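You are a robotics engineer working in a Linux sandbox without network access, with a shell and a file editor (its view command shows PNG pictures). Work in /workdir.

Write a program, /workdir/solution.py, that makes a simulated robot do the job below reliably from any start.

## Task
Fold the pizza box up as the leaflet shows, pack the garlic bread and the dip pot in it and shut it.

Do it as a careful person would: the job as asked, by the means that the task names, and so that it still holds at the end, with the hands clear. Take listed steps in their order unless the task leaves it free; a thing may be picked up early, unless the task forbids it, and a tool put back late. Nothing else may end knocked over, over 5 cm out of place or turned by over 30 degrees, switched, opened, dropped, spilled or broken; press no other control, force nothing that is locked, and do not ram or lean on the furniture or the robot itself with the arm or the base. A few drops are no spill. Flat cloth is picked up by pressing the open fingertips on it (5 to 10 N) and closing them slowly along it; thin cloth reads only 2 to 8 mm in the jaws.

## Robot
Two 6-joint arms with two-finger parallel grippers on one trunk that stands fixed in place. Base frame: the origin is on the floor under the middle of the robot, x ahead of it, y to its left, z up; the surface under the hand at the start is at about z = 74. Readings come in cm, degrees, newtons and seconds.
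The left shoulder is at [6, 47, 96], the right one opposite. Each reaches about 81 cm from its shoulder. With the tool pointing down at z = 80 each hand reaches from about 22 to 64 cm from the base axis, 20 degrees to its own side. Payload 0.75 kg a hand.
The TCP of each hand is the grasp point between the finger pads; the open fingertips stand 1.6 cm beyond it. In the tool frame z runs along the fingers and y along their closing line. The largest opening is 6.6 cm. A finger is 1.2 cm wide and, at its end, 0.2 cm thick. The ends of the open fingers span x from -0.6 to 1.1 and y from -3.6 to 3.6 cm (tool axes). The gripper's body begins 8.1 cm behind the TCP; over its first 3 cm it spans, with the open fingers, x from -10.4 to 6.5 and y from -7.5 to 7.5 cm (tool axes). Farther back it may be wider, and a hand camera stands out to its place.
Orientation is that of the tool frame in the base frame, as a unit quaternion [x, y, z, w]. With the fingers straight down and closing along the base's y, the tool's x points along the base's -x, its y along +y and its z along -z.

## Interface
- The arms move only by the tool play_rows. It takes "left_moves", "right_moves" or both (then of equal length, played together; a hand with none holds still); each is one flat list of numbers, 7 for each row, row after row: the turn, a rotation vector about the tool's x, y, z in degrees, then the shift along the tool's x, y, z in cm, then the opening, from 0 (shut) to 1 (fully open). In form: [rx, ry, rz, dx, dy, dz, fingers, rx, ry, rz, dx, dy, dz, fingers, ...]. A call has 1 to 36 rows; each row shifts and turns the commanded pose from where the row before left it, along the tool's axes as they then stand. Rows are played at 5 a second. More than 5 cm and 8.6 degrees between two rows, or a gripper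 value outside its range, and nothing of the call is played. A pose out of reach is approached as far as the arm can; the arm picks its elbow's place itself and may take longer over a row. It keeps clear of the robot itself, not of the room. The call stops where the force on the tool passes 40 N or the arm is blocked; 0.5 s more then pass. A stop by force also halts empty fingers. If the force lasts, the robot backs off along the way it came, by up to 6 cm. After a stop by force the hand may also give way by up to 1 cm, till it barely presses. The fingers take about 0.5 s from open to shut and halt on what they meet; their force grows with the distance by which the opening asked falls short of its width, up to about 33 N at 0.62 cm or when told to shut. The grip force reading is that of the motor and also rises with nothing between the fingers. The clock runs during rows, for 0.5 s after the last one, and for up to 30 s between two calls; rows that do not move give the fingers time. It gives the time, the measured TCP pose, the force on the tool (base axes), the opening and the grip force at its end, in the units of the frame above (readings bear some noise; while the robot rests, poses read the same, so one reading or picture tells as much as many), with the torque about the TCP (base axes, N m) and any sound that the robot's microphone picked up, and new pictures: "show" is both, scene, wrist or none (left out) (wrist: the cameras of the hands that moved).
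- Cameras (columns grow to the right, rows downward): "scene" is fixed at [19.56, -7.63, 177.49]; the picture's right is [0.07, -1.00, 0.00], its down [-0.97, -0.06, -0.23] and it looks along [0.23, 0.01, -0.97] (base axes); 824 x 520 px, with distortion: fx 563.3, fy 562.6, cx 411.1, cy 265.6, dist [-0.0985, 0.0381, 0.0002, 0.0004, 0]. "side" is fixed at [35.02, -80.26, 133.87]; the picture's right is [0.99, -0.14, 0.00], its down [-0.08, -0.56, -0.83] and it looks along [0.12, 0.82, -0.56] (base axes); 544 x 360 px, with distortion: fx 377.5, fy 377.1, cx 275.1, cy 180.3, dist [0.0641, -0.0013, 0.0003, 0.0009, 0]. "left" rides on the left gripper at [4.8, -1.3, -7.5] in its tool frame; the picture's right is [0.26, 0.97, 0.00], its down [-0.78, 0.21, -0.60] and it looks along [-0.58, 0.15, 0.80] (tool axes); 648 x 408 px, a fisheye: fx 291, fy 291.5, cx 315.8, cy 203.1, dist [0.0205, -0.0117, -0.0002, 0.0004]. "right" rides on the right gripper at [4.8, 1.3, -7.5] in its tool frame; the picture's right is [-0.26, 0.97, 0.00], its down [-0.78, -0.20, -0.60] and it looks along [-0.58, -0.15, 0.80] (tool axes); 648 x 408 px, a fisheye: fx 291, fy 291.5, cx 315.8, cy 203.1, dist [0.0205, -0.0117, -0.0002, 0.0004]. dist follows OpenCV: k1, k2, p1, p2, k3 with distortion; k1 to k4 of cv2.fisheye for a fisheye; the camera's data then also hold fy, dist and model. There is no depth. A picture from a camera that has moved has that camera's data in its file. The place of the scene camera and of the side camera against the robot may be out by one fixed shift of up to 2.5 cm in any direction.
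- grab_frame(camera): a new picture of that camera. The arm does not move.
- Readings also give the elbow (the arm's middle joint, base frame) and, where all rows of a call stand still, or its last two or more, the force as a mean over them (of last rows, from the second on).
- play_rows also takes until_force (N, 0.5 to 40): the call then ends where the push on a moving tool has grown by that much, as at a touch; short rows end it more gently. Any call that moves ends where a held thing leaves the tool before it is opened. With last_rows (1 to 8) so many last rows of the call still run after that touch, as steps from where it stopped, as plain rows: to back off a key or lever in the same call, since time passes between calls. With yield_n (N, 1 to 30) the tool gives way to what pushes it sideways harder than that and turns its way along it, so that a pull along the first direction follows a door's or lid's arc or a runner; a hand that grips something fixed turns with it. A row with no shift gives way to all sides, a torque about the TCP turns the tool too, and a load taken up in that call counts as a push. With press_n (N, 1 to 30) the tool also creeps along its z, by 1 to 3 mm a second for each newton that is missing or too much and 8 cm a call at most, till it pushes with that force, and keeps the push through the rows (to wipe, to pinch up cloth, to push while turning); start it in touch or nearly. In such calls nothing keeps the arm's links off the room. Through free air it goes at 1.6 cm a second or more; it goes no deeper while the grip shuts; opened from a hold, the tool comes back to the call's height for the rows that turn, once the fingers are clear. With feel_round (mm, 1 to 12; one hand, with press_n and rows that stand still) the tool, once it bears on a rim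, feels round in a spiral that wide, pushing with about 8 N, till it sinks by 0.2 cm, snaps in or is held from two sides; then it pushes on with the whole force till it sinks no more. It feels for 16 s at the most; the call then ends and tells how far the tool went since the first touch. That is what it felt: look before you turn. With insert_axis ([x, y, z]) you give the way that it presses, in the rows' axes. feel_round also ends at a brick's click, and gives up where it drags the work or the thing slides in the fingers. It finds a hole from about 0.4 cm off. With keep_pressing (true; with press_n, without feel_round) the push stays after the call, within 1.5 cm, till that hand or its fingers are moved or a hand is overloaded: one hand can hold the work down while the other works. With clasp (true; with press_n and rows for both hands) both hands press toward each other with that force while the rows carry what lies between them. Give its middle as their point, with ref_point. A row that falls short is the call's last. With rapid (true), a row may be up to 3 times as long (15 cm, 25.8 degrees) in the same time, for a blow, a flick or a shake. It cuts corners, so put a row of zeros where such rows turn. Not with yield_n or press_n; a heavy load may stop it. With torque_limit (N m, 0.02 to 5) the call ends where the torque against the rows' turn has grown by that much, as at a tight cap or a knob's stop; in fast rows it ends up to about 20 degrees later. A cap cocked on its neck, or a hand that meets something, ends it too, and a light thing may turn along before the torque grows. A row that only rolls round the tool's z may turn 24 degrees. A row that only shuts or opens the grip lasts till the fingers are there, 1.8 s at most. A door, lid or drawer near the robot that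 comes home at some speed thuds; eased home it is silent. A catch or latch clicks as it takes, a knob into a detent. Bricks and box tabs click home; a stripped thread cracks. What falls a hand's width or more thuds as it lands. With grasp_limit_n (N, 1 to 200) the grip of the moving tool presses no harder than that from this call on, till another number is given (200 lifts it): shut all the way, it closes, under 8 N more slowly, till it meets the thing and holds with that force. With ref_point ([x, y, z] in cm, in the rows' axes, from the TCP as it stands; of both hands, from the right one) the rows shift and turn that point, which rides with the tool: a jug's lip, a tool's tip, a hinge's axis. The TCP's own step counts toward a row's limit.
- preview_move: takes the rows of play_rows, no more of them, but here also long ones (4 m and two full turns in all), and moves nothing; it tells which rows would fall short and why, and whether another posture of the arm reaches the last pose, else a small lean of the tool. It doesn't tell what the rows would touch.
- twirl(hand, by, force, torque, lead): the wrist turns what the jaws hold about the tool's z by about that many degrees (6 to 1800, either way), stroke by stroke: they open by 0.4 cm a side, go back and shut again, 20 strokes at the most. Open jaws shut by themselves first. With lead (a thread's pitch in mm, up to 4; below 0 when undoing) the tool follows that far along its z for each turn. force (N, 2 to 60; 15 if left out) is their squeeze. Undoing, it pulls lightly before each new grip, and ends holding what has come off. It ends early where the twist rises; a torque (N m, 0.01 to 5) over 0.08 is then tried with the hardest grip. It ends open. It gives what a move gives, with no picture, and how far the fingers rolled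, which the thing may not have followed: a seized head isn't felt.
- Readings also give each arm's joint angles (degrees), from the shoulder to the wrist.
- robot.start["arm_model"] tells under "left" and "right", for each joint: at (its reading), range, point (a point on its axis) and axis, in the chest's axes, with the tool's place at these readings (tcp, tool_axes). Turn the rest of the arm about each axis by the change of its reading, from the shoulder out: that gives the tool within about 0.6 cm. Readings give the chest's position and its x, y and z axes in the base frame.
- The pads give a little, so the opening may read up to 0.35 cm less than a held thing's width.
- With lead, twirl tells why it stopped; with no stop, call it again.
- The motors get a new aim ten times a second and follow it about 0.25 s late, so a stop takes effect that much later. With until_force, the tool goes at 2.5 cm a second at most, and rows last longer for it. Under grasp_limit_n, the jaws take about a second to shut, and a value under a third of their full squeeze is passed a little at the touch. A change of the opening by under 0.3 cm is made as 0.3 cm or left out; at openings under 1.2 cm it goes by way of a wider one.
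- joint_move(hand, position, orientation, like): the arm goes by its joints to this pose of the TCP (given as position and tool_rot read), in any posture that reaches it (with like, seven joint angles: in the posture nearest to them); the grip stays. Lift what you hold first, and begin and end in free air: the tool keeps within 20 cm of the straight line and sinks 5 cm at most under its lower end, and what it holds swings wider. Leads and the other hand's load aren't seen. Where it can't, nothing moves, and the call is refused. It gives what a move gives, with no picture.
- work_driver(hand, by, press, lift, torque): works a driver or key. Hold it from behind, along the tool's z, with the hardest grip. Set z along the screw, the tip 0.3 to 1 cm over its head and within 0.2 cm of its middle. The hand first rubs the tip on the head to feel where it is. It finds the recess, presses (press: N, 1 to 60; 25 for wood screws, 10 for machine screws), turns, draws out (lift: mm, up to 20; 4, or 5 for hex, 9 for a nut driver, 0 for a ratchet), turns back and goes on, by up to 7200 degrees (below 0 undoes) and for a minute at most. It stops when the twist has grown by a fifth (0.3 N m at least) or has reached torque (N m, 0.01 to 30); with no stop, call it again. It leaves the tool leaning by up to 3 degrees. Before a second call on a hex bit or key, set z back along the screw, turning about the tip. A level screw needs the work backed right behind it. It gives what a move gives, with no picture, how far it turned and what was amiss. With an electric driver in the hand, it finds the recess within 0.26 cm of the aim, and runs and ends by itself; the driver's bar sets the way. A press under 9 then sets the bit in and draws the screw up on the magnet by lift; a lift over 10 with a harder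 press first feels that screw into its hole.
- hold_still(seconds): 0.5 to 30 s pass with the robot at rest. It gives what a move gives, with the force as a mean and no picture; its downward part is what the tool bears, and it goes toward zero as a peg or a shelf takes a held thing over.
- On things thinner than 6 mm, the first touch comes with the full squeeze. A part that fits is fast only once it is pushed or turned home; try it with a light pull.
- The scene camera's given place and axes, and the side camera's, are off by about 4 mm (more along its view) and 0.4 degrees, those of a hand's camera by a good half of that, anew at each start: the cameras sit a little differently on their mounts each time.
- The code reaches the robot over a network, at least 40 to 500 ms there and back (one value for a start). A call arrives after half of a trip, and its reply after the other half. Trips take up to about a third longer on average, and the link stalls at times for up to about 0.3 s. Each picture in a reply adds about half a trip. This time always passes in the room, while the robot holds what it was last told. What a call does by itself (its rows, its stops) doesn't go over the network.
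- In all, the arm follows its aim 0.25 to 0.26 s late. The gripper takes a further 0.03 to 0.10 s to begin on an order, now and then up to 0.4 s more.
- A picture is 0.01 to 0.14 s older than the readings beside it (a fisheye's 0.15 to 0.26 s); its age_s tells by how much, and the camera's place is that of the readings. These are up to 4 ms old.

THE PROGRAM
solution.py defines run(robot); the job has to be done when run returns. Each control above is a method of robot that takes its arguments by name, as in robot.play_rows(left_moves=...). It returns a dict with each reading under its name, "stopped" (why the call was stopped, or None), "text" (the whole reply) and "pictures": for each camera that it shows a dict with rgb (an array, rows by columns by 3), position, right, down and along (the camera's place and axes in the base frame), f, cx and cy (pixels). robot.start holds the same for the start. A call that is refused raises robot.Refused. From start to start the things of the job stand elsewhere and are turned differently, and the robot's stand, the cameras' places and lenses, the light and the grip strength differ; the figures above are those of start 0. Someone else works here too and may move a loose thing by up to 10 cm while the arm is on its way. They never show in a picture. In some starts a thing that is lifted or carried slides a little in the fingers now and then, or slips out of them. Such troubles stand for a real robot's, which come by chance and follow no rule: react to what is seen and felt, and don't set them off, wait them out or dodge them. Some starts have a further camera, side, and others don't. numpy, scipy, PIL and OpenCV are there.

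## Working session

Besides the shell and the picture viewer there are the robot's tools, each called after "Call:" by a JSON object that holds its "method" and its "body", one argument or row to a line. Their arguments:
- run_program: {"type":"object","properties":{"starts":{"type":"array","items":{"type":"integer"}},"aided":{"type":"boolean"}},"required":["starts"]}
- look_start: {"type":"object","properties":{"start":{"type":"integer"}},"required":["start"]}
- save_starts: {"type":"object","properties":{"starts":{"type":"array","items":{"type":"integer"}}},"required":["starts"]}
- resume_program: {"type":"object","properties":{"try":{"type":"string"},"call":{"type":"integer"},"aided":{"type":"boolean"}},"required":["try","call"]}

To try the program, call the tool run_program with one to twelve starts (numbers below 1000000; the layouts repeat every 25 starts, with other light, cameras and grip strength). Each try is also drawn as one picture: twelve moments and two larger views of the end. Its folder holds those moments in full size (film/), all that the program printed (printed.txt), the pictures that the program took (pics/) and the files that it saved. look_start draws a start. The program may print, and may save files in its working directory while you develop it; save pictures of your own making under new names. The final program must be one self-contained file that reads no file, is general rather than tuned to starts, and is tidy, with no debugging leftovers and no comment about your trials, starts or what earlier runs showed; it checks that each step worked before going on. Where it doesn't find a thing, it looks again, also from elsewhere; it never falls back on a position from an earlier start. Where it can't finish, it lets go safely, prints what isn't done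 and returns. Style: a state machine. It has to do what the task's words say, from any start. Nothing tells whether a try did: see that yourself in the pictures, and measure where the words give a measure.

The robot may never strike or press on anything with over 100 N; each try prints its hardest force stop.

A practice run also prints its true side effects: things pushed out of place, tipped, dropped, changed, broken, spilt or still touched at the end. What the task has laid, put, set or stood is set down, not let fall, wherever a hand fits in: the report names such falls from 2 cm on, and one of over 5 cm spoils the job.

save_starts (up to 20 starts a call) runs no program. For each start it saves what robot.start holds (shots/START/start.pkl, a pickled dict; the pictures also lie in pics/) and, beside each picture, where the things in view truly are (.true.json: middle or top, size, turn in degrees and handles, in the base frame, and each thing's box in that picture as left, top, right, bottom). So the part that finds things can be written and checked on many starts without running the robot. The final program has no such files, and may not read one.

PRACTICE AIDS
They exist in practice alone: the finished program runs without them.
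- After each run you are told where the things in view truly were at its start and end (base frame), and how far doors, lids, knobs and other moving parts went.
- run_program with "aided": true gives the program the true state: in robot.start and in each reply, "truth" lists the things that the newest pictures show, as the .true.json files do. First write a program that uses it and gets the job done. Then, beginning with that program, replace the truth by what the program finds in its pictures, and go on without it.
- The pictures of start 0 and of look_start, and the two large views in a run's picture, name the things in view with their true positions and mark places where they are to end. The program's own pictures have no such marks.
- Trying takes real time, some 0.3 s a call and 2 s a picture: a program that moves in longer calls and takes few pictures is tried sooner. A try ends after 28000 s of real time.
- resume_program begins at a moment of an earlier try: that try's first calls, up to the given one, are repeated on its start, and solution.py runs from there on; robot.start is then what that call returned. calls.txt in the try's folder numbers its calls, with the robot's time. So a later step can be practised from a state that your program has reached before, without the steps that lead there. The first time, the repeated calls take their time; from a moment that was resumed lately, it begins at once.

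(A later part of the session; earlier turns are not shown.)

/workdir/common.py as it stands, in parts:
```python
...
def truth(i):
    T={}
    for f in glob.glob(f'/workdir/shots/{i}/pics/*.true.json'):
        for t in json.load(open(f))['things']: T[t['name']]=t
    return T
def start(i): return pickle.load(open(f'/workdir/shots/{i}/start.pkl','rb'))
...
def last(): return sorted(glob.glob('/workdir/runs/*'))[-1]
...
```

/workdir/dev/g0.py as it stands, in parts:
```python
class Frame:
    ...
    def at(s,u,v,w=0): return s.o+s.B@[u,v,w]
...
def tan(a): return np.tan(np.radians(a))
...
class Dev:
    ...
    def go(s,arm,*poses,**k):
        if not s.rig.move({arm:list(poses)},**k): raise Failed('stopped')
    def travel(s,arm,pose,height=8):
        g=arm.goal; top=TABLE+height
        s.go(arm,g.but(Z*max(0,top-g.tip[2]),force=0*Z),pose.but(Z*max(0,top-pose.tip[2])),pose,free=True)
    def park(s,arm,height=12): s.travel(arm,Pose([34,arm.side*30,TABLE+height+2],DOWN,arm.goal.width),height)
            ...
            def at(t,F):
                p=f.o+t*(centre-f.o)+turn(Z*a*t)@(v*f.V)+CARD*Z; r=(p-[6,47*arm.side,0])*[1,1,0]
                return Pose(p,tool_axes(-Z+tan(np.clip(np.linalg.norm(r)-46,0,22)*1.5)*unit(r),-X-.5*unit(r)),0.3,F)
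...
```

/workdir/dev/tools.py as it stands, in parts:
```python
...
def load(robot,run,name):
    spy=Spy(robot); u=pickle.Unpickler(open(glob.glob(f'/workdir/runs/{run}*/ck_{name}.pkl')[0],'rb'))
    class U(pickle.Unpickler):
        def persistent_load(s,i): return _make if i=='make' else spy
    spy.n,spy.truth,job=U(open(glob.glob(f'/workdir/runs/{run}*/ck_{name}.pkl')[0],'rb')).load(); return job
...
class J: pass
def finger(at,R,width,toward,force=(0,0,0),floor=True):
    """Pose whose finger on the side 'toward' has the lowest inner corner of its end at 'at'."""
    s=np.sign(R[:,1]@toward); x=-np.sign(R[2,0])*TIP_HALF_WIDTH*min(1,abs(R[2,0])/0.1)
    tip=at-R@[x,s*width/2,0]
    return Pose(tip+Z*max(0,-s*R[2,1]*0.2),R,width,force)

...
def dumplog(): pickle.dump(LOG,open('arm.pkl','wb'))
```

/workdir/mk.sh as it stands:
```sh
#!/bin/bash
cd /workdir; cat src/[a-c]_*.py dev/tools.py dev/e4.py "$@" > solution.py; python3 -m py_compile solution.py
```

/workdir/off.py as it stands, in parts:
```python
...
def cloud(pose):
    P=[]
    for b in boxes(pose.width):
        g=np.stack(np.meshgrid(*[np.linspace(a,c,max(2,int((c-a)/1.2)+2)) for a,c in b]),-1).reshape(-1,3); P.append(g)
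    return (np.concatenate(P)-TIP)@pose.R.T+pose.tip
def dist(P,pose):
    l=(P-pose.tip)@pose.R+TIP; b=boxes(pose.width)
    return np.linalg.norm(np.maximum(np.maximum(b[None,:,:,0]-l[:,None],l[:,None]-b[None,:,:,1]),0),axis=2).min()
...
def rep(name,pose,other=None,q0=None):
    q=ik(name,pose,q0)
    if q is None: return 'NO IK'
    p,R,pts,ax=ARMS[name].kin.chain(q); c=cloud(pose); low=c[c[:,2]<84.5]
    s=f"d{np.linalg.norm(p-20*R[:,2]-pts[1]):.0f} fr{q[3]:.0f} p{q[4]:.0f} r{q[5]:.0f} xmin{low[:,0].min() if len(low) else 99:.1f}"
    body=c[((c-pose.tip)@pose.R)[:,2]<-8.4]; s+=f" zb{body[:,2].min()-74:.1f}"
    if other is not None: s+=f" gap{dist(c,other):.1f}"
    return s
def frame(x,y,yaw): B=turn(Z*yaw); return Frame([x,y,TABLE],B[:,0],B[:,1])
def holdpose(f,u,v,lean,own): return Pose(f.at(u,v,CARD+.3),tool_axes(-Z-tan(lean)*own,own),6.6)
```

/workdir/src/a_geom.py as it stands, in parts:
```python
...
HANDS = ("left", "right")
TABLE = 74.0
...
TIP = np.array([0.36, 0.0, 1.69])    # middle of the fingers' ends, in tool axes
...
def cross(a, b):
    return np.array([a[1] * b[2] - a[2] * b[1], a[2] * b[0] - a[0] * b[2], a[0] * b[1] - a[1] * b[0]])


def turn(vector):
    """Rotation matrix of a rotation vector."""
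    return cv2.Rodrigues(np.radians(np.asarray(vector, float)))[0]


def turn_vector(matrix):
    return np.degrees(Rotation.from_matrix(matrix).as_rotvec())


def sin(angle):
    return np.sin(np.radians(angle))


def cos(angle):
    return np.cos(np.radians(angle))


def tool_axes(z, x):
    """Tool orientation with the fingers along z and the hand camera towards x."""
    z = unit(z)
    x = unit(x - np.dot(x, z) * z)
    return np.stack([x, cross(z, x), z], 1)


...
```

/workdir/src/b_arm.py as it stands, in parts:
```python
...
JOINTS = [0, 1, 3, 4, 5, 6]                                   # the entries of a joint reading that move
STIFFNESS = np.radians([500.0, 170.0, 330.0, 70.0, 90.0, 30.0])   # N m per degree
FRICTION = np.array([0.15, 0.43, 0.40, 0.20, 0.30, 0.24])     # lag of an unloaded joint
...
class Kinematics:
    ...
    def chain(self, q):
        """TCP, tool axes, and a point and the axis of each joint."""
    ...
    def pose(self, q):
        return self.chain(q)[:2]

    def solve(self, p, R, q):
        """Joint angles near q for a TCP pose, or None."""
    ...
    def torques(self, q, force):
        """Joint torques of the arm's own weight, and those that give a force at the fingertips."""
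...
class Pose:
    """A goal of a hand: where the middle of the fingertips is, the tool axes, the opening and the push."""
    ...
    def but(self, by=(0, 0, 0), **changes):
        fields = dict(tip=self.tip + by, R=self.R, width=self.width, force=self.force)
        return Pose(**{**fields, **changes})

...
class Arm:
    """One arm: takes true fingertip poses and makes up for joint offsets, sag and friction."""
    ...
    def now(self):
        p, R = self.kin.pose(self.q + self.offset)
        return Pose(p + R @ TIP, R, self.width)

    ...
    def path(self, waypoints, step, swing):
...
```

```bash
cd /workdir && cat dev/x6.py; cat common.py; cat off.py; cat o1.py; cat dev/e4.py
```

```text
def run(robot):
    job=load(robot,'033','held-1'); d=Dev(job); A,B=d.A,d.B; spy=d.spy
    for sd,P_,H_,vp,vh,hd,hl in ((-1,B,A,4,0,30,30),(1,A,B,1,2,20,35)):
     if sd>0:
      d.slide([38,-9],-24,force=10); d.st('slid',B); d.park(P_); d.look(); N=sd*d.f.U; d.hold(H_,sd*1.5,vh,hl,22,way=d.own(H_)*cos(hd)-N*sin(hd)); d.st('held',H_); ckpt(job,'held1')
     k=d.LR(sd)+'s'; first=8
     for kind in ('open','peg'):
      for press in (8,):
       out=f"{k} {kind} N{press}"
       for push in (20,24,24):
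        d.look(); f=d.f; N=sd*f.U; hinge=f.at(sd*9.17,vp); L=4.87; own=d.own(P_)
        if kind=='peg': R=turn(cross(Z,N)*-1)@d.peg(P_,15); P=lambda r,w,F=0*Z:Pose(hinge+(r+.52)*N+(w+.05)*Z,R,0.3,F)
        else: R=turn(cross(Z,N)*8)@tool_axes(-Z-tan(8)*own,own); P=lambda r,w,F=0*Z:finger(hinge+r*N+w*Z,R,OPENING,N,F)
        d.travel(P_,P(L+.6,.6),first); first=1.5
        d.go(P_,P(L+.6,0),P(L+.6,0,-2*Z),P(L,0,-Z),P(L,0,-Z-5*N),P(L,0,-press*Z-8*N),P(L,0,-press*Z-push*N),step=.3)
        e=d.err(P_); hinge=hinge+N*e[0]*sd+f.V*e[1]; d.go(P_,P(L,0,-press*Z-push*N)); e2=d.err(P_)
        o=f" | P{push} {e[0]*sd:.1f} z{e2[2]:.2f} {d.F(P_)}"; best=0; off=0; F=""
        hs=np.arange(.2,1.3,.2)
        for it in range(8):
            d.go(P_,*[P(L-.05*h*h,h,-push*N) for h in hs],step=.4); a=d.ang(k); e=d.err(P_); h=hs[-1]
            if a>best: best=a; off=h+e[2]-L*sin(a); F=d.F(P_)
            if a>11.5 or (h>1.4 and a<best-1) or h>3.2: break
            hs=[h+.15,h+.3]
        out+=o+f" {best:.1f}{'*' if a>11.5 else ''} h{h:.1f} o{off:.2f} {F}"; d.go(P_,P(L+1,1.2),step=1)
       print(out,info(P_),angles(spy)[-24:])
    dumplog()
import pickle,json,glob,numpy as np,cv2
def truth(i):
    T={}
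    for f in glob.glob(f'/workdir/shots/{i}/pics/*.true.json'):
        for t in json.load(open(f))['things']: T[t['name']]=t
    return T
def start(i): return pickle.load(open(f'/workdir/shots/{i}/start.pkl','rb'))
def project(c,P):
    P=np.asarray(P,float).reshape(-1,3)-np.array(c['position'])
    X=P@np.array(c['right']);Y=P@np.array(c['down']);Z=P@np.array(c['along'])
    d=np.array(c['dist'])
    if c['model']=='fisheye':
        r=np.hypot(X,Y);th=np.arctan2(r,Z);t2=th*th
        td=th*(1+d[0]*t2+d[1]*t2**2+d[2]*t2**3+d[3]*t2**4)
        x=X/np.maximum(r,1e-9)*td;y=Y/np.maximum(r,1e-9)*td
    else:
        a=X/Z;b=Y/Z;r2=a*a+b*b;k=1+d[0]*r2+d[1]*r2**2+d[4]*r2**3
        x=a*k+2*d[2]*a*b+d[3]*(r2+2*a*a);y=b*k+d[2]*(r2+2*b*b)+2*d[3]*a*b
    return np.stack([c['f']*x+c['cx'],c['fy']*y+c['cy']],-1)
def ortho(c,o,yaw,ur,vr,res,z=74.3):
    u=np.arange(ur[0],ur[1],res);v=np.arange(vr[0],vr[1],res)
    U,V=np.meshgrid(u,v);cs,sn=np.cos(np.radians(yaw)),np.sin(np.radians(yaw))
    P=np.stack([o[0]+cs*U-sn*V,o[1]+sn*U+cs*V,np.full(U.shape,z)],-1)
    px=project(c,P).reshape(U.shape+(2,)).astype(np.float32)
    return cv2.remap(c['rgb'],px[...,0],px[...,1],cv2.INTER_CUBIC)
from scipy.spatial.transform import Rotation as Rot
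np.set_printoptions(precision=2, suppress=True, linewidth=200)
def plane(c,o,a,b,ar,br,res):
    U,V=np.meshgrid(np.arange(ar[0],ar[1],res),np.arange(br[0],br[1],res))
    P=np.asarray(o)+U[...,None]*a+V[...,None]*b
    px=project(c,P).reshape(U.shape+(2,)).astype(np.float32)
    return cv2.remap(c['rgb'],px[...,0],px[...,1],cv2.INTER_CUBIC)
def gam(x,g=0.6): return (255*(x/255.)**g).astype(np.uint8)
def pose(r,h): return np.array(r[h+'_position']),Rot.from_quat(r[h+'_tool_rot']).as_matrix()
def last(): return sorted(glob.glob('/workdir/runs/*'))[-1]
def log(d=None): return pickle.load(open((d or last())+'/log.pkl','rb'))
def sheet(ims,cols,path='m1.png',scale=1.0):
    h=max(i.shape[0] for i in ims);w=max(i.shape[1] for i in ims)
    ims=[np.pad(i,((0,h-i.shape[0]),(0,w-i.shape[1]),(0,0))) for i in ims]
    while len(ims)%cols: ims.append(np.zeros_like(ims[0]))
    m=np.vstack([np.hstack(ims[r:r+cols]) for r in range(0,len(ims),cols)])
    cv2.imwrite('/workdir/'+path,cv2.resize(m,None,fx=scale,fy=scale,interpolation=cv2.INTER_AREA if scale<1 else cv2.INTER_CUBIC)[...,::-1])
def label(im,t):
    im=im.copy();cv2.putText(im,str(t),(4,16),0,0.55,(255,255,0),2);return im
# offline: IK, wrist pitch, gripper clearances
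import pickle,sys
exec(open('/workdir/src/a_geom.py').read()); exec(open('/workdir/src/b_arm.py').read())
_t=open('/workdir/dev/tools.py').read(); exec(_t[_t.index('def finger('):])
_t=open('/workdir/dev/f0.py').read(); exec(_t[:_t.index('def tframe')])
CARD=0.3
np.set_printoptions(precision=1,suppress=True,linewidth=200)
S0=pickle.load(open('/workdir/shots/0/start.pkl','rb')); ARMS={n:Arm(n,S0) for n in HANDS}
def boxes(w):
    b=[(-2,2,-7.7,7.7,-10,-7.3),(-3,3,-3.5,3.5,-19,-10),(2,6.5,-3,3,-10,-6.8),(-12,-2,-2.5,2.5,-14.5,-8.7)]
    for s in(1,-1):
        for z0,z1,x0,x1,t in((.7,1.69,-.35,1.1,.6),(-1,.7,-.8,1.45,1.3),(-3,-1,-1.7,1.9,2.1),(-7.3,-3,-3.3,2.6,3.1)):
            y=sorted([s*w/2,s*(w/2+t)]); b.append((x0,x1,*y,z0,z1))
    return np.array(b,float).reshape(-1,3,2)
def cloud(pose):
    P=[]
    for b in boxes(pose.width):
        g=np.stack(np.meshgrid(*[np.linspace(a,c,max(2,int((c-a)/1.2)+2)) for a,c in b]),-1).reshape(-1,3); P.append(g)
    return (np.concatenate(P)-TIP)@pose.R.T+pose.tip
def dist(P,pose):
    l=(P-pose.tip)@pose.R+TIP; b=boxes(pose.width)
    return np.linalg.norm(np.maximum(np.maximum(b[None,:,:,0]-l[:,None],l[:,None]-b[None,:,:,1]),0),axis=2).min()
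def ik(name,pose,q0=None):
    a=ARMS[name]; q=a.q if q0 is None else q0
    if q0 is None:
        n=a.now()
        for t in np.linspace(.1,1,10):
            q=a.joints_for(n.towards(pose,t),q)
            if q is None: return None
        return q
    return a.joints_for(pose,q)
def rep(name,pose,other=None,q0=None):
    q=ik(name,pose,q0)
    if q is None: return 'NO IK'
    p,R,pts,ax=ARMS[name].kin.chain(q); c=cloud(pose); low=c[c[:,2]<84.5]
    s=f"d{np.linalg.norm(p-20*R[:,2]-pts[1]):.0f} fr{q[3]:.0f} p{q[4]:.0f} r{q[5]:.0f} xmin{low[:,0].min() if len(low) else 99:.1f}"
    body=c[((c-pose.tip)@pose.R)[:,2]<-8.4]; s+=f" zb{body[:,2].min()-74:.1f}"
    if other is not None: s+=f" gap{dist(c,other):.1f}"
    return s
def frame(x,y,yaw): B=turn(Z*yaw); return Frame([x,y,TABLE],B[:,0],B[:,1])
def holdpose(f,u,v,lean,own): return Pose(f.at(u,v,CARD+.3),tool_axes(-Z-tan(lean)*own,own),6.6)
from off import *
def peg(f,N,own,tilt,lean): return turn(cross(Z,N)*tilt)@tool_axes(-Z-tan(lean)*own,-f.U)
for x,y,yaw in ((39.5,-8,-22),(39,-10,-15)):
  f=frame(x,y,yaw); print('==',x,y,yaw)
  for sd,pn,hn,vp,vh,hd,hl,lean in ((-1,'left','right',4,-1,30,30,10),(-1,'left','right',4,-2,30,30,15),(-1,'right','left',-3,3,0,35,10),(1,'right','left',-3,2,20,35,20),(1,'right','left',-4,2,20,35,25)):
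    own=f.V if pn=='left' else -f.V; N=sd*f.U
    H=holdpose(f,0,vh,hl,-own*cos(hd)-N*sin(hd)); out=''
    for r,w,tilt in ((4.6,0,15),(0.4,3.8,5),(-3.5,1,5)):
        out+=' | '+rep(pn,Pose(f.at(sd*(9.17+r),vp,w),peg(f,N,own,tilt,lean),0),H).replace('xmin','x').replace('gap','g')
    print(sd,pn[0],rep(hn,H)[:18],out)
def cal(robot):
    spy=Spy(robot); rig=Rig(spy); job=J(); job.rig=rig; t0=time.process_time()
    for a in rig.arms.values(): rig.jump(a,Pose([28,a.side*52,104],DOWN,6.6))
    views=[rig.picture(c) for c in rig.cameras if c not in HANDS]
    def bal(v,centre):
        g=v.table_colour(v.given,centre)
        if g is not None: v.balance(g)
    for v in views: bal(v,[42,0])
    place,score=match_blank(views[0],views[0].given,np.r_[-60:61:3,120:241:3]); print('coarse',place,score,angles(spy))
    mid=on_table(place,np.array([0,8.,0]))
    for k in range(5):
      for a in rig.arms.values():
        s=a.side
        dx,dy,h,z,x=[(-4,20,26,(0,-.1,-1),(-1,-.2,0)),(-6,16,16,(0,-.6,-1),(-1,.5,0)),(-8,17,20,(.1,-.7,-1),(-.2,1,0)),(2,22,14,(.2,-.3,-1),(.6,1,0)),(-10,24,22,(.4,-.2,-1),(-1,1,0))][k]
        m=np.array([1,s,1]); job.__dict__.setdefault('w',{})[a]=[Pose([40+dx,mid[1]+s*dy,TABLE+h],tool_axes(m*z,-m*x*[1,1,1]*-1),6.6)]
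      rig.move(job.w,free=True)
      for a in rig.arms.values():
        v=rig.picture(a.name); bal(v,place); views.append(v)
    t1=time.process_time(); place,err,share=calibrate(views,place); print(place,share,time.process_time()-t1)
    for k,e in err.items(): print(k,e)
    for a in rig.arms.values(): a.offset=err[a.name][6:]; a.goal=a.now()
    job.place,job.err=place,err; del job.w
    job.t0=spy.truth['pizza box']['centre']; ckpt(job,'cal'); return job
```

View /workdir/start0/pics/000_scene.png

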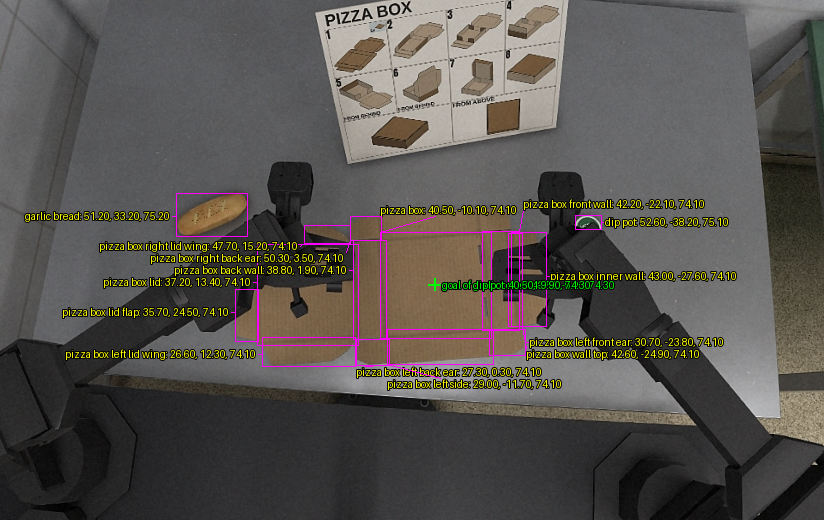

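```bash
cd /workdir && ls runs/036_start1 | head; head -c 1500 runs/036_start1/calls.txt; echo; tail -n 5 runs/036_start1/calls.txt | cut -c1-600; cat runs/037_start1/printed.txt | cut -c1-300 | head -20; cat dev/f1.py
```

```text
calls.txt
ck_held1.pkl
film
film.png
printed.txt
solution.py
1 2.0 s joint_move
2 4.0 s joint_move
3 4.1 s grab_frame
4 4.2 s grab_frame
5 7.4 s play_rows
6 7.4 s grab_frame
7 7.5 s grab_frame
8 9.4 s play_rows
9 9.5 s grab_frame
10 9.6 s grab_frame
11 12.0 s play_rows
12 12.1 s grab_frame
13 12.2 s grab_frame
14 14.2 s play_rows
15 14.3 s grab_frame
16 14.4 s grab_frame
17 17.3 s play_rows
18 17.3 s grab_frame
19 17.5 s grab_frame
20 20.1 s play_rows
21 24.1 s play_rows
22 26.7 s play_rows
23 30.2 s play_rows
24 31.6 s play_rows
25 34.6 s play_rows
26 35.4 s play_rows
27 36.1 s play_rows
28 36.9 s play_rows
29 38.9 s play_rows
30 39.9 s play_rows
31 40.8 s play_rows
32 41.8 s play_rows
33 42.8 s play_rows
34 43.7 s play_rows
35 44.7 s play_rows
36 45.7 s play_rows
37 46.9 s play_rows
38 48.0 s play_rows
39 48.8 s play_rows
40 49.7 s play_rows
41 50.5 s play_rows
42 52.4 s play_rows
43 53.4 s play_rows
44 54.4 s play_rows
45 55.3 s play_rows
46 56.3 s play_rows
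47 57.3 s play_rows
48 58.3 s play_rows
49 59.2 s play_rows
50 60.5 s play_rows
51 63.9 s play_rows
52 65.9 s play_rows
53 66.9 s play_rows
54 67.8 s play_rows
55 68.8 s play_rows
56 69.8 s play_rows
57 70.8 s play_rows
58 71.7 s play_rows
59 72.7 s play_rows
60 74.0 s play_rows
61 74.8 s play_rows
62 75.6 s play_rows
63 76.4 s play_rows
64 78.4 s play_rows
65 79.4 s play_rows
66 80.4 s play_rows
67 81.3 s play_rows
68 82.3 s play_rows
69 83.3 s play_rows
70 84.2 s play_rows
71 85.2 s play_rows
72 86.6 s play_rows
73 90.8 s play_rows
74 93.6 s play_rows
75 94.8 s play_rows
76 99
291 375.8 s play_rows
292 376.7 s play_rows
293 377.7 s play_rows
294 378.7 s play_rows
295 379.7 s play_rows
   TEXT 97 stops so far: 1, the hardest at 40 N
   TEXT 97 stopped in row 8 (right hand): the force on the tool passed its limit at 40 N (the readings are from after the stop); the commanded pose is now the measured one
stopped: stopped in row 8 (right hand): the force on the tool passed its limit at 40 N (the readings are from after the stop); the commanded pose is now the measured one
Traceback (most recent call last):
  File "solution.py", line 670, in run
    d.go(P_,P(L+.6,0),P(L+.6,0,-2*Z),P(L,0,-Z),P(L,0,-Z-5*N),P(L,0,-press*Z-8*N),P(L,0,-press*Z-push*N),step=.3)
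    ~~~~^^^^^^^^^^^^^^^^^^^^^^^^^^^^^^^^^^^^^^^^^^^^^^^^^^^^^^^^^^^^^^^^^^^^^^^^^^^^^^^^^^^^^^^^^^^^^^^^^^^^^^^^
  File "solution.py", line 632, in go
    if not s.rig.move({arm:list(poses)},**k): raise Failed('stopped')
                                              ^^^^^^^^^^^^^^^^^^^^^^^
<run_path>.Failed: stopped
class Frame:
    def __init__(s,o,U,V): s.o,s.U,s.V=np.asarray(o,float),U,V; s.B=np.stack([U,V,Z],1)
    def at(s,u,v,w=0): return s.o+s.B@[u,v,w]
    def local(s,p): return (p-s.o)@s.B
def tan(a): return np.tan(np.radians(a))
def tframe(job):
    T=job.rig.robot.truth; b=T['pizza box']; c=np.array(b['centre'][:2]); yaw=b['yaw']
    V=turn(Z*yaw)[:,1]
    if 'pizza box lid' in T:
        d=unit(np.r_[np.array(T['pizza box lid']['centre'][:2])-c,0])
        if d@V>0.9997: V=d
    U=cross(V,Z); U=U*np.sign(U[0])
    return Frame(np.r_[c+job.place[:2]-job.t0[:2],TABLE],U,V)
def info(arm):
    p,R,pts,ax=arm.kin.chain(arm.q); return f"d{np.linalg.norm(p-20*R[:,2]-pts[1]):.0f} p{arm.q[4]:.0f}"
class Dev:
    def __init__(s,job):
        s.job=job; s.rig=job.rig; s.spy=job.rig.robot; s.look()
        s.B=s.rig.arms['left' if s.f.V[1]>0 else 'right']; s.A=s.rig.arms['right' if s.f.V[1]>0 else 'left']
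    def look(s): s.f=tframe(s.job)
    def st(s,tag,a): print(tag,(a.now().tip-a.goal.tip)@s.f.B,'|F|%.0f'%np.linalg.norm(s.spy.last[a.name+'_contact_force']),info(a),angles(s.spy))
    def own(s,arm): return s.f.V if arm is s.B else -s.f.V
    def go(s,arm,*poses,**k):
        if not s.rig.move({arm:list(poses)},**k): raise Failed('stopped')
    def travel(s,arm,pose,height=8):
        g=arm.goal; top=TABLE+height
        s.go(arm,g.but(Z*max(0,top-g.tip[2]),force=0*Z),pose.but(Z*max(0,top-pose.tip[2])),pose,free=True)
    def hold(s,arm,u,v,lean=35,force=18,height=8):
        own=s.own(arm); R=tool_axes(-Z-tan(lean)*own,own)
        p=Pose(s.f.at(u,v,CARD+TIP_HALF_WIDTH*sin(lean)),R,OPENING)
        s.travel(arm,p.but(0.8*Z),height); s.go(arm,p,p.but(force=-force*Z),step=.4)
    def drag(s,arm,v,centre,V):
        s.hold(arm,0,v,30,6); f=s.f; g=arm.goal
        a=np.degrees(np.arctan2(cross(f.V,V)[2],f.V@V)); S=turn(Z*a)
        end=g.but(tip=np.r_[centre,TABLE]+S@(g.tip-f.o),R=S@g.R)
        end=end.but(force=g.force+2.5*unit(end.tip-g.tip))
        s.go(arm,end,end.but(force=0*Z),end.but(1.5*Z,force=0*Z),step=1.2,swing=3); s.look()
    def lift(s,arm,hinge,N,L,own,push=11,lean=12,upto=38,pull=5):
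        R=tool_axes(-Z-0.15*N-tan(lean)*own,own)
        if lean: R=turn(6*np.sign(cross(own,N)[2])*Z)@R
        P=lambda r,w,f=0*Z:finger(hinge+r*N+w*Z,R,OPENING,N,f)
        s.travel(arm,P(L+.8,.6)); s.rig.settle(arm)
        s.go(arm,P(L+.8,0),P(L+.8,0,-1.5*Z),P(L,0,-Z),P(L,0,-Z-push*.5*N),P(L,0,-Z-push*N),step=.4); s.st('push',arm)
        def arc(a):
            rad=cos(a)*N+sin(a)*Z; return P(L*cos(a),L*sin(a),-push*rad*min(1,1.3-a/50)+pull*min(1,a/14)*(cos(a)*Z-sin(a)*N))
        s.go(arm,*[arc(a) for a in np.arange(2,upto+1,3)],step=.6); s.st('lifted',arm)
        s.go(arm,P(L+1.2,L*sin(upto)),step=1)
    def fold(s,arm,hinge,N,L,own,lean=30,upto=168):
        R=tool_axes(-Z-0.17*N-tan(lean)*own,own); r=L-1.2
        def arc(a):
            t=cos(a)*Z-sin(a)*N
            if a<=90: return finger(hinge+(L*cos(a)+.15-.17*min(1.2,L*sin(a)-.3))*N+max(.3,L*sin(a)-1.2)*Z,R,OPENING,N,4*t*min(1,a/35)-1.5*N*cos(a))
            return finger(hinge+r*(cos(a)*N+sin(a)*Z)+.15*Z-.15*t,R,OPENING,N,4.5*t)
        s.travel(arm,finger(hinge+(L+1.2)*N+.4*Z,R,OPENING,N),3); s.rig.settle(arm,within=.2)
        s.go(arm,*[arc(a) for a in np.arange(15,91,7.5)],step=1); s.st('at90',arm)
        s.go(arm,*[arc(a) for a in np.linspace(98,upto,9)],step=1); s.st('flat',arm)
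        s.go(arm,*[arc(a).but(force=0*Z) for a in np.linspace(upto-10,95,7)],arc(90).but(1.5*N+.5*Z,force=0*Z),step=1.2); s.st('free',arm)
def run(robot):
    job=load(robot,'012','cal'); d=Dev(job); A,B=d.A,d.B
    d.go(A,Pose([32,-32,92],DOWN,6.6),free=True)
    d.drag(B,12,[38.5,-10],Y); d.st('dragged',B)
    d.hold(B,0,2); d.look(); d.st('held',B); ckpt(job,'held')
    for sd in (1,-1):
        d.look(); d.lift(A,d.f.at(sd*9.17,-2.5),sd*d.f.U,4.87,-d.f.V); d.st('rel',A)
        d.look(); d.fold(A,d.f.at(sd*9.17,-6),sd*d.f.U,4.87,-d.f.V); ckpt(job,f'side{sd}')
    dump(d.spy)
```

```bash
cd /workdir && cat > dev/x7.py <<'EOF'
def run(robot):
    job=load(robot,'033','station'); d=Dev(job); A,B=d.A,d.B; spy=d.spy
    try:
      for arm,spots in ((B,((30,32),(45,40))),(A,((45,-28),(32,-33)))):
        for x,y in spots:
            R=tool_axes(-Z-.2*arm.side*Y,-X); p=Pose([x,y,TABLE],R,0.3)
            d.travel(arm,p.but(Z),10)
            for F in ([0,0,-3],[0,0,-12],[0,0,-20],[10,0,-20],[0,0,-20],[-10,0,-20],[0,0,-20],[0,10,-20],[0,0,-20],[0,-10,-20],[0,0,-20],[0,0,-8],[0,0,0]):
                d.go(arm,p.but(force=F)); 
                print(F,np.round(spy.last[arm.name+'_contact_force']),(arm.now().tip-p.tip).round(2)) if x==45 else 0
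            d.go(arm,p.but(3*Z))
        d.park(arm)
    except Failed as e: print(e)
    dumplog()
EOF
python3 - <<'EOF'
import json,glob
from common import *
T=truth(1)
for k in ('garlic bread','dip pot','pizza box'): print(k,T[k]['centre'],T[k].get('yaw'))
print([k for k in T])
EOF
./mk.sh dev/g0.py dev/x7.py
```

```text
garlic bread [56.6, 39.3, 75.2] 115.0
dip pot [41.4, -38.5, 75.1] 73.0
pizza box [38.6, -1.4, 74.1] 7.0
['pizza box', 'garlic bread', 'pizza box inside', 'dip pot', 'pizza box back wall', 'pizza box left back ear', 'pizza box lid', 'pizza box left lid wing', 'pizza box right back ear', 'pizza box left side', 'pizza box left front ear', 'pizza box right lid wing', 'pizza box front wall', 'pizza box wall top', 'pizza box inner wall', 'pizza box right side']
```

```bash
cd /workdir && sed -i 's/((B,((30,32),(45,40))),(A,((45,-28),(32,-33))))/((B,((30,36),(45,46))),(A,((45,-28),(30,-40))))/' dev/x7.py && ./mk.sh dev/g0.py dev/x7.py
```

```text
(no output)
```

Call:
{"method": "resume_program", "body": {
  "try": "033_start1",
  "call": 21,
  "aided": true
}}

```text
start 1: the program ran to its end; ended at 85 s after 62 calls; force stops 0; side effects: none; picture: runs/038_start1/film.png
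truly, at the start (base frame, cm): pizza box middle [38.6, -1.4, 74.1], turned 7.0 degrees; garlic bread middle [56.6, 39.3, 75.2], turned 115.0 degrees; pizza box inside top [38.5, -1.2, 74.3], turned 7.0 degrees; dip pot middle [41.4, -38.5, 75.1], turned 73.0 degrees; pizza box back wall middle [37.0, 10.6, 74.1], turned to -0.0 degrees (shut 90.0, open 0.0); pizza box left back ear middle [25.5, 9.0, 74.1], turned to 0.0 degrees (shut 90.0, open 0.0); pizza box lid middle [35.5, 22.1, 74.1], turned to 0.0 degrees (shut 90.0, open 0.0); pizza box left lid wing middle [24.9, 21.1, 74.1], turned to 0.0 degrees (shut 90.0, open 0.0); pizza box right back ear middle [48.5, 12.1, 74.1], turned to 0.0 degrees (shut 90.0, open 0.0); pizza box left side middle [27.0, -2.9, 74.1], turned to 0.0 degrees (shut 90.0, open 0.0); pizza box left front ear middle [28.7, -15.1, 74.1], turned to -0.0 degrees (shut 90.0, open 0.0); pizza box right lid wing middle [46.0, 23.8, 74.1], turned to 0.0 degrees (shut 90.0, open 0.0); pizza box front wall middle [40.1, -13.4, 74.1], turned to -0.0 degrees (shut 90.0, open 0.0); pizza box wall top middle [40.5, -16.2, 74.1], turned to -0.0 degrees (shut 90.0, open 0.0); pizza box inner wall middle [40.9, -18.9, 74.1], turned to 0.0 degrees (shut 90.0, open 0.0); pizza box right side middle [50.1, 0.1, 74.1], turned to 0.0 degrees (shut 90.0, open 0.0)
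truly, at the end (base frame, cm): pizza box middle [40.3, -6.7, 74.2], turned -12.0 degrees; garlic bread middle [56.6, 39.3, 75.2], turned 115.0 degrees; pizza box inside top [40.3, -6.6, 74.3], turned -12.0 degrees; dip pot middle [41.4, -38.5, 75.1], turned 73.0 degrees; pizza box inner wall middle [36.5, -24.0, 74.2], turned to 0.0 degrees (shut 90.0, open 0.0); pizza box wall top middle [37.1, -21.3, 74.2], turned to -0.0 degrees (shut 90.0, open 0.0); pizza box front wall middle [37.7, -18.6, 74.2], turned to 0.0 degrees (shut 90.0, open 0.0); pizza box left lid wing middle [35.0, 19.0, 74.2], turned to 0.1 degrees (shut 90.0, open 0.0); pizza box lid flap middle [47.7, 27.3, 74.2], turned to 0.0 degrees (shut 90.0, open 0.0); pizza box left front ear middle [26.3, -16.2, 74.2], turned to 0.0 degrees (shut 90.0, open 0.0); pizza box right front ear middle [49.0, -21.2, 74.2], turned to 0.0 degrees (shut 90.0, open 0.0); pizza box lid middle [45.3, 16.4, 74.1], turned to 0.0 degrees (shut 90.0, open 0.0); pizza box left back ear middle [31.5, 7.5, 74.2], turned to 0.0 degrees (shut 90.0, open 0.0); pizza box left side middle [28.9, -4.3, 74.2], turned to 0.0 degrees (shut 90.0, open 0.0); pizza box back wall middle [42.9, 5.1, 74.1], turned to -0.0 degrees (shut 90.0, open 0.0); pizza box right lid wing middle [55.8, 14.5, 74.2], turned to 0.0 degrees (shut 90.0, open 0.0)
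truly, parts that move: pizza box back wall turns from 90 (shut) to 0 (open) degrees: -0 at the start, -0 to -0 on the way, -0 at the end; pizza box left back ear turns from 90 (shut) to 0 (open) degrees: 0 at the start, 0 to 0 on the way, 0 at the end; pizza box lid turns from 90 (shut) to 0 (open) degrees: 0 at the start, 0 to 0 on the way, 0 at the end; pizza box left lid wing turns from 90 (shut) to 0 (open) degrees: 0 at the start, 0 to 0.1 on the way, 0.1 at the end; pizza box right back ear turns from 90 (shut) to 0 (open) degrees: 0 at the start, 0 to 0 on the way, 0 at the end; pizza box left side turns from 90 (shut) to 0 (open) degrees: 0 at the start, 0 to 0 on the way, 0 at the end; pizza box left front ear turns from 90 (shut) to 0 (open) degrees: -0 at the start, -0 to -0 on the way, 0 at the end; pizza box right lid wing turns from 90 (shut) to 0 (open) degrees: 0 at the start, 0 to 0 on the way, 0 at the end
[0, 0, -3] [ 5.  1. 16.] [ 0.01 -0.01  0.12]
[0, 0, -12] [-4.  2. 15.] [-0.03 -0.01  0.15]
[0, 0, -20] [-3.  2. 23.] [-0.04  0.03  0.14]
[10, 0, -20] [-26.   0.  21.] [0.02 0.07 0.1 ]
[0, 0, -20] [ 2.  4. 25.] [-0.02  0.01  0.1 ]
[-10, 0, -20] [ 6.  3. 24.] [-0.02  0.01  0.1 ]
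[0, 0, -20] [-8.  1. 21.] [-0.05 -0.02  0.11]
[0, 10, -20] [-1. -2. 23.] [-0.04  0.06  0.09]
[0, 0, -20] [-11.   0.  22.] [-0.04  0.06  0.09]
[0, -10, -20] [-7.  5. 22.] [0.02 0.01 0.13]
[0, 0, -20] [-2.  2. 26.] [0.02 0.01 0.13]
[0, 0, -8] [-6.  2. 17.] [0.02 0.01 0.13]
[0, 0, 0] [ 2.  1. 12.] [ 0.03 -0.02  0.14]
[0, 0, -3] [-0. -2. 19.] [-0.15 -0.09  0.26]
[0, 0, -12] [-14.  -6.  18.] [-0.15 -0.09  0.26]
[0, 0, -20] [-3. -3. 27.] [-0.15 -0.11  0.26]
[10, 0, -20] [-16.  -6.  31.] [-0.06 -0.1   0.25]
[0, 0, -20] [-3. -3. 26.] [-0.06 -0.08  0.25]
[-10, 0, -20] [10.  2. 27.] [-0.07 -0.15  0.25]
[0, 0, -20] [-9. -3. 26.] [-0.07 -0.13  0.25]
[0, 10, -20] [-1. -5. 27.] [-0.05 -0.03  0.27]
[0, 0, -20] [ 3. -1. 29.] [-0.04 -0.05  0.27]
[0, -10, -20] [-6.  1. 29.] [-0.07 -0.13  0.18]
[0, 0, -20] [-6. -3. 27.] [-0.04 -0.1   0.26]
[0, 0, -8] [ 3. -0. 22.] [-0.04 -0.07  0.26]
[0, 0, 0] [-8. -4. 15.] [-0.04 -0.05  0.27]
```

```bash
cd /workdir && cat > /tmp/fit.py <<'EOF'
import sys; sys.path.insert(0,'/workdir')
from off import *
np.set_printoptions(precision=2,suppress=True,linewidth=200)
L=pickle.load(open('/workdir/runs/038_start1/arm.pkl','rb'))
S1=pickle.load(open('/workdir/shots/1/start.pkl','rb')); AR={n:Arm(n,S1) for n in HANDS}
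for name in HANDS:
    a=AR[name]; rows=[]
    for l in L:
        if l['name']!=name: continue
        p,R,pts,ax=a.kin.chain(l['q']); J=np.c_[np.cross(ax,p-pts)/100,ax]
        tau=-J@np.r_[l['F'],l['T']]; w,_=a.kin.torques(l['q'],0*Z)
        qc=a.kin.solve(*l['cmd'],l['q']); qr=a.kin.solve(*l['read'],l['q'])
        rows.append((tau,qc-qr,w,l['sent']-l['q']))
    tau,lag,w,lag2=[np.array(c) for c in zip(*rows)]
    print(name)
    for j in range(6):
        A=np.c_[lag[:,j],np.ones(len(lag)),w[:,j]]; c=np.linalg.lstsq(A,tau[:,j],rcond=None)[0]
        print(j,'Kp %.0f'%np.degrees(c[0]),c[1:],'res %.2f'%(tau[:,j]-A@c).std(),'tau sd %.2f'%tau[:,j].std(),'lag sd %.2f'%lag[:,j].std(),'lagdiff',(lag-lag2)[:,j].mean().round(2),(lag-lag2)[:,j].std().round(2))
    if name=='left':
        for t,g in list(zip(tau,lag))[15:30]: print(t,g)
EOF
python3 /tmp/fit.py
```

```text
left
0 Kp 134 [0.16 0.  ] res 0.43 tau sd 0.61 lag sd 0.19 lagdiff 0.03 0.04
1 Kp 169 [-2.09  0.87] res 1.24 tau sd 3.47 lag sd 1.00 lagdiff -0.02 0.04
2 Kp 367 [-1.1   1.25] res 1.66 tau sd 3.27 lag sd 0.41 lagdiff 0.04 0.05
3 Kp 23 [0.29 3.43] res 0.27 tau sd 0.34 lag sd 0.46 lagdiff 0.01 0.11
4 Kp 121 [-0.07  4.62] res 0.74 tau sd 1.37 lag sd 0.54 lagdiff -0.03 0.08
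5 Kp 1 [  -0.06 -903.48] res 0.08 tau sd 0.08 lag sd 0.43 lagdiff 0.01 0.16
[ 0.04  1.38 -0.04  0.1  -0.75  0.08] [-0.08 -0.06 -0.1   0.18 -0.26  0.02]
[ 0.16  6.61  4.47 -0.32  0.29  0.06] [ 0.09  0.49 -0.02  0.06 -0.47 -0.05]
[ 0.65  5.08  1.   -0.02 -0.9  -0.09] [ 0.3   0.54 -0.22 -0.46 -0.18  0.37]
[ 0.78  7.93  2.58 -0.28 -1.11 -0.07] [ 0.27  1.6  -0.01 -0.45 -0.21  0.21]
[ 0.16  3.06 -6.97  0.47 -4.87 -0.1 ] [ 0.2   0.84 -0.74  0.05 -1.52  0.02]
[ 1.62  9.58  4.99 -0.25 -0.23 -0.12] [ 0.15  1.54  0.12 -0.06 -0.3  -0.23]
[ 1.47 11.32  7.78 -0.54  1.72 -0.09] [ 0.16  2.31  0.87 -0.38  1.03 -0.23]
[ 0.31  6.72  0.6  -0.03 -1.41 -0.02] [ 0.19  1.57  0.11 -0.22 -0.35 -0.07]
[-0.8   8.24  3.29 -1.02 -1.11 -0.18] [-0.22  1.48  0.05 -1.18 -0.67  0.  ]
[ 0.11  6.63 -0.34  0.11 -1.97  0.08] [ 0.15  1.56  0.09 -0.05 -0.3  -0.  ]
[ 1.78  7.78  1.59  0.57 -0.96  0.07] [ 0.57  1.55  0.3   0.99 -0.15 -0.14]
[ 0.98  9.2   3.37 -0.34 -1.12 -0.14] [ 0.2   1.47  0.26 -0.15 -0.51 -0.13]
[ 1.03  5.91  1.2   0.1  -0.76 -0.02] [ 0.09  0.7   0.09  0.27 -0.51 -0.35]
[ 0.37  5.15  3.07 -0.07  0.44  0.07] [-0.01  0.07 -0.04  0.51 -0.49 -0.56]
[-0.02 -3.26 -1.61  0.13  0.4  -0.03] [-0.02 -2.22 -0.48 -0.1  -0.01  0.01]
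right
0 Kp 160 [-0.08  0.  ] res 0.34 tau sd 0.65 lag sd 0.20 lagdiff -0.03 0.05
1 Kp 192 [-3.91  1.14] res 1.34 tau sd 4.52 lag sd 1.05 lagdiff -0.01 0.05
2 Kp 435 [-0.26  0.79] res 1.47 tau sd 3.62 lag sd 0.42 lagdiff 0.03 0.05
3 Kp 33 [0.19 3.88] res 0.24 tau sd 0.42 lag sd 0.47 lagdiff 0.05 0.13
4 Kp 114 [-0.31 -3.5 ] res 0.83 tau sd 1.30 lag sd 0.50 lagdiff -0.03 0.08
5 Kp 0 [ -0.03 717.51] res 0.09 tau sd 0.09 lag sd 0.35 lagdiff -0.08 0.2
```

```bash
cd /workdir && sed -i 's/STIFFNESS = np.radians(\[500.0, 170.0, 330.0, 70.0, 90.0, 30.0\])/STIFFNESS = np.radians([165.0, 180.0, 380.0, 42.0, 110.0, 20.0])/' src/b_arm.py && grep -n STIFFNESS src/b_arm.py | head -2
cat > o1.py <<'EOF'
from off import *
for x,y,yaw in ((38.5,-8,-22),):
  f=frame(x,y,yaw); print('==',x,y,yaw)
  for sd,pn,hn,vl,vp,vh,hd,hl,lean,flip in ((-1,'left','right',3,7,0,30,30,10,-1),(-1,'left','right',3,7,0,0,35,15,-1),(-1,'left','right',3,7,0,0,35,20,-1),(1,'right','left',-1,-5,2,20,35,10,-1),(1,'right','left',-1,-5,2,0,35,15,-1),(1,'right','left',-2,-6,1,0,35,20,-1)):
    own=f.V if pn=='left' else -f.V; N=sd*f.U
    H=holdpose(f,0,vh,hl,-own*cos(hd)-N*sin(hd)); out=''
    for v,r,w,ln in ((vl,4.9,0,8),(vl,3.5,3,8),(vp,4.9,0,lean),(vp,0,3.7,lean),(vp,-3.5,1,lean)):
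        R=turn(cross(Z,N)*8)@tool_axes(-Z-tan(ln)*own,flip*own)
        s=rep(pn,finger(f.at(sd*(9.17+r),v,w),R,6.6,N),H).replace('xmin','x').replace('gap','g').split()
        out+=' | '+' '.join(s[:1]+s[2:])
    print(sd,pn[0],rep(hn,H)[:18],out)
EOF
python3 o1.py
```

```text
4:STIFFNESS = np.radians([165.0, 180.0, 380.0, 42.0, 110.0, 20.0])   # N m per degree
107:        return share * friction + SAG_PER_LOAD * weight + self.trim.mean(0) + push / STIFFNESS
== 38.5 -8 -22
-1 l d44 fr46 p36 r-94   | d50 p43 r130 x20.9 zb8.0 g1.7 | d51 p48 r129 x23.4 zb11.0 g0.0 | d46 p37 r123 x22.5 zb7.8 g3.8 | d51 p48 r120 x28.3 zb11.5 g0.0 | d53 p50 r118 x30.4 zb8.8 g0.0
-1 l d40 fr80 p13 r-99   | d50 p43 r130 x20.9 zb8.0 g0.6 | d51 p48 r129 x23.4 zb11.0 g0.7 | d45 p33 r113 x22.9 zb7.0 g5.2 | d50 p44 r113 x28.5 zb10.7 g1.9 | d53 p46 r111 x30.7 zb8.0 g0.8
-1 l d40 fr80 p13 r-99   | d50 p43 r130 x20.9 zb8.0 g0.6 | d51 p48 r129 x23.4 zb11.0 g0.7 | d44 p30 r101 x23.2 zb5.8 g5.7 | d49 p41 r105 x28.7 zb9.5 g2.0 | d52 p43 r104 x31.0 zb6.8 g1.3
1 r d53 fr40 p36 r-69   | d53 p59 r141 x41.0 zb8.0 g2.3 | d53 p61 r142 x40.1 zb11.0 g0.0 | d49 p51 r135 x39.4 zb7.8 g4.9 | d47 p51 r140 x35.3 zb11.5 g0.9 | d45 p44 r141 x32.0 zb8.8 g0.6
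1 r d57 fr39 p55 r-84   | d53 p59 r141 x41.0 zb8.0 g0.6 | d53 p61 r142 x40.1 zb11.0 g0.7 | d48 p46 r129 x39.1 zb7.0 g5.2 | d45 p45 r134 x35.1 zb10.7 g1.9 | d43 p38 r135 x31.9 zb8.0 g0.8
1 r d57 fr38 p56 r-82   | d52 p58 r140 x40.7 zb8.0 g0.6 | d52 p59 r141 x39.7 zb11.0 g0.7 | d46 p40 r120 x38.4 zb5.8 g5.7 | d43 p39 r125 x34.6 zb9.5 g2.0 | d41 p32 r124 x30.6 zb6.8 g1.3
```

```bash
cd /workdir && cat >> off.py <<'EOF'
def ikq(name,pose):
    """analytic-ish seed: unflipped wrist, roll wrapped"""
    a=ARMS[name]; k=a.kin; lim=k.limits; k.limits=np.array([[-999,999]]*6)
    q=a.q.copy(); p=pose.tip-pose.R@TIP
    R0=tool_axes(pose.R[:,2],-X); q=k.solve(p+(pose.R-R0)@TIP,R0,q)
    if q is not None:
        t=turn_vector(R0.T@pose.R)[2]; s=np.sign(k.chain(q)[3][5]@R0[:,2]); q=q.copy(); q[5]=(q[5]+s*t+180)%360-180; q=k.solve(p,pose.R,q)
    k.limits=lim
    return q if q is not None and np.all((q>lim[:,0]+3)&(q<lim[:,1]-3)) else None
def kin(name,pose):
    q=ikq(name,pose)
    if q is None: return 99,0,0
    p,R,pts,ax=ARMS[name].kin.chain(q); return np.linalg.norm(p-20*R[:,2]-pts[1]),q[4],q[5]
def walls(f,c,sides):
    """clearance of cloud from standing sides"""
    l=(c-f.o)@f.B; g=l[((l[:,2]>2)|1==1),2]
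    d=9
    for sd in sides: d=min(d,np.linalg.norm(np.maximum(np.abs(l-[sd*9.17,0,2.5])-[.4,15.3,2.6],0),axis=1).min())
    return d
def xmin(c): low=c[c[:,2]<84.5]; return low[:,0].min() if len(low) else 99
EOF
cat > o2.py <<'EOF'
from off import *
rng=np.random.default_rng(int(sys.argv[2])); sd=int(sys.argv[1])
f=frame(38.5,-8,-22); N=sd*f.U; pn,hn=('left','right') if sd<0 else ('right','left'); own=f.V*(1 if pn=='left' else -1)
lo=np.array([1,-6,0,-180,-180, 0,0,3,0]);hi=np.array([4,6,45,180,180, 25,30,7,20])
def ev(x,show=False):
    u,v,lean,hd,hx,l1,l2,vp,tilt=x
    D=lambda a:-own*cos(a)-N*sin(a)
    H=Pose(f.at(sd*u,v,.4),tool_axes(-Z-tan(lean)*D(hd),D(hx)),0); c=cloud(H); d,p,r=kin(hn,H)
    m=[(55-d)/2,(p-26)/5,xmin(c)-19,walls(f,c,[-sd,sd])-.3,c[((c-H.tip)@H.R)[:,2]<-8.4][:,2].min()-77]; out=f"H d{d:.0f} p{p:.0f} r{r:.0f} w{m[3]:.1f}"
    sv=np.sign(own@f.V)
    for vv,rr,w,ln,t in ((v+sv,5.4,0,l1,-1),(v+sv,4,3,l1,-1),(sv*vp,5.2,0,l2,tilt),(sv*vp,0.4,3.7,l2,tilt),(sv*vp,-3.5,1,l2,tilt)):
        R=turn(cross(Z,N)*t)@tool_axes(-Z-tan(ln)*own,-N*FLIP)
        P=Pose(f.at(sd*(9.17+rr),vv,w),R,0); c=cloud(P); d,p,r=kin(pn,P); g=dist(c,H)
        m+=[(55-d)/2,(p-26)/5,xmin(c)-19,g-.5]; out+=f" | d{d:.0f} p{p:.0f} r{r:.0f} x{xmin(c):.0f} g{g:.1f}"
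    if show: print(x,out)
    m=np.array(m); return -np.log(np.exp(-2*m).sum())/2
for FLIP in (1,-1):
    best=None
    X0=[np.array([2,0,25,hd,hx,10,20,6,12]) for hd in (-30,10,50,90) for hx in (-90,0,90,180)]
    sc=[ev(x) for x in X0]
    for i in np.argsort(sc)[-2:]:
        x,s=X0[i].astype(float),sc[i]
        for it in range(160):
            y=np.clip(x+rng.normal(size=9)*[.7,1.2,4,12,15,4,4,.7,4]*(rng.random(9)<.4),lo,hi); t=ev(y)
            if t>s: x,s=y,t
        print('flip',FLIP,round(s,2),end=' '); ev(x,True)
EOF
(python3 o2.py -1 0 > /tmp/a.txt & python3 o2.py 1 0 > /tmp/b.txt; wait); cat /tmp/a.txt /tmp/b.txt
```

```text
flip 1 -1.78 [   1.    -0.    22.5   51.4 -160.     0.5   21.3    7.     0. ] H d48 p49 r116 w0.9 | d52 p59 r-135 x20 g2.8 | d53 p64 r-135 x22 g1.8 | d43 p35 r-172 x17 g7.4 | d47 p45 r-167 x28 g5.1 | d51 p48 r-168 x26 g1.7
flip 1 -1.79 [  1.    2.2  27.9  31.6 -74.6   0.5  21.1   7.    0. ] H d47 p38 r17 w2.1 | d51 p56 r-136 x21 g3.0 | d52 p61 r-137 x23 g2.1 | d43 p35 r-171 x17 g7.0 | d47 p45 r-167 x28 g2.9 | d51 p48 r-168 x26 g2.0
flip -1 0.55 [  1.    1.6  25.   25.2 159.   25.   30.    7.    0. ] H d45 p33 r152 w1.3 | d46 p37 r9 x21 g2.3 | d47 p41 r13 x23 g1.8 | d42 p34 r-12 x23 g6.0 | d47 p43 r-2 x29 g4.5 | d50 p46 r-1 x31 g2.9
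flip -1 0.37 [  1.    1.4  27.3  58.8 -85.1  23.4  25.8   6.7   0. ] H d50 p56 r35 w1.1 | d46 p37 r13 x21 g2.5 | d47 p42 r16 x23 g1.5 | d43 p35 r-1 x22 g3.6 | d47 p44 r6 x28 g3.2 | d51 p47 r6 x30 g2.2
flip 1 0.45 [  1.1   3.7  28.1  34.  127.7  25.   26.6   7.   20. ] H d53 p35 r52 w1.5 | d52 p37 r38 x44 g4.3 | d51 p38 r40 x43 g2.6 | d49 p53 r18 x43 g13.4 | d45 p50 r19 x41 g10.7 | d42 p43 r14 x35 g7.9
flip 1 0.54 [  1.    3.5  26.   51.1 -75.   23.9  24.5   7.   15.6] H d53 p33 r-131 w1.7 | d52 p38 r39 x44 g5.5 | d51 p39 r42 x43 g4.4 | d48 p49 r20 x43 g12.2 | d45 p47 r22 x41 g9.1 | d42 p40 r18 x35 g6.8
flip -1 0.23 [  1.    3.5  31.2  28.1 133.8  25.   18.2   6.1  11.1] H d53 p35 r48 w1.2 | d51 p35 r-142 x38 g2.1 | d50 p37 r-139 x45 g1.8 | d49 p48 r-150 x42 g9.0 | d46 p47 r-146 x40 g7.8 | d43 p39 r-147 x37 g4.7
flip -1 0.4 [  1.    4.4  24.7  47.7 -93.6  25.   25.1   6.6  20. ] H d53 p34 r-154 w1.3 | d52 p36 r-141 x39 g2.6 | d51 p38 r-138 x45 g1.7 | d49 p53 r-160 x44 g11.3 | d45 p51 r-158 x40 g10.3 | d43 p44 r-162 x37 g8.2
```

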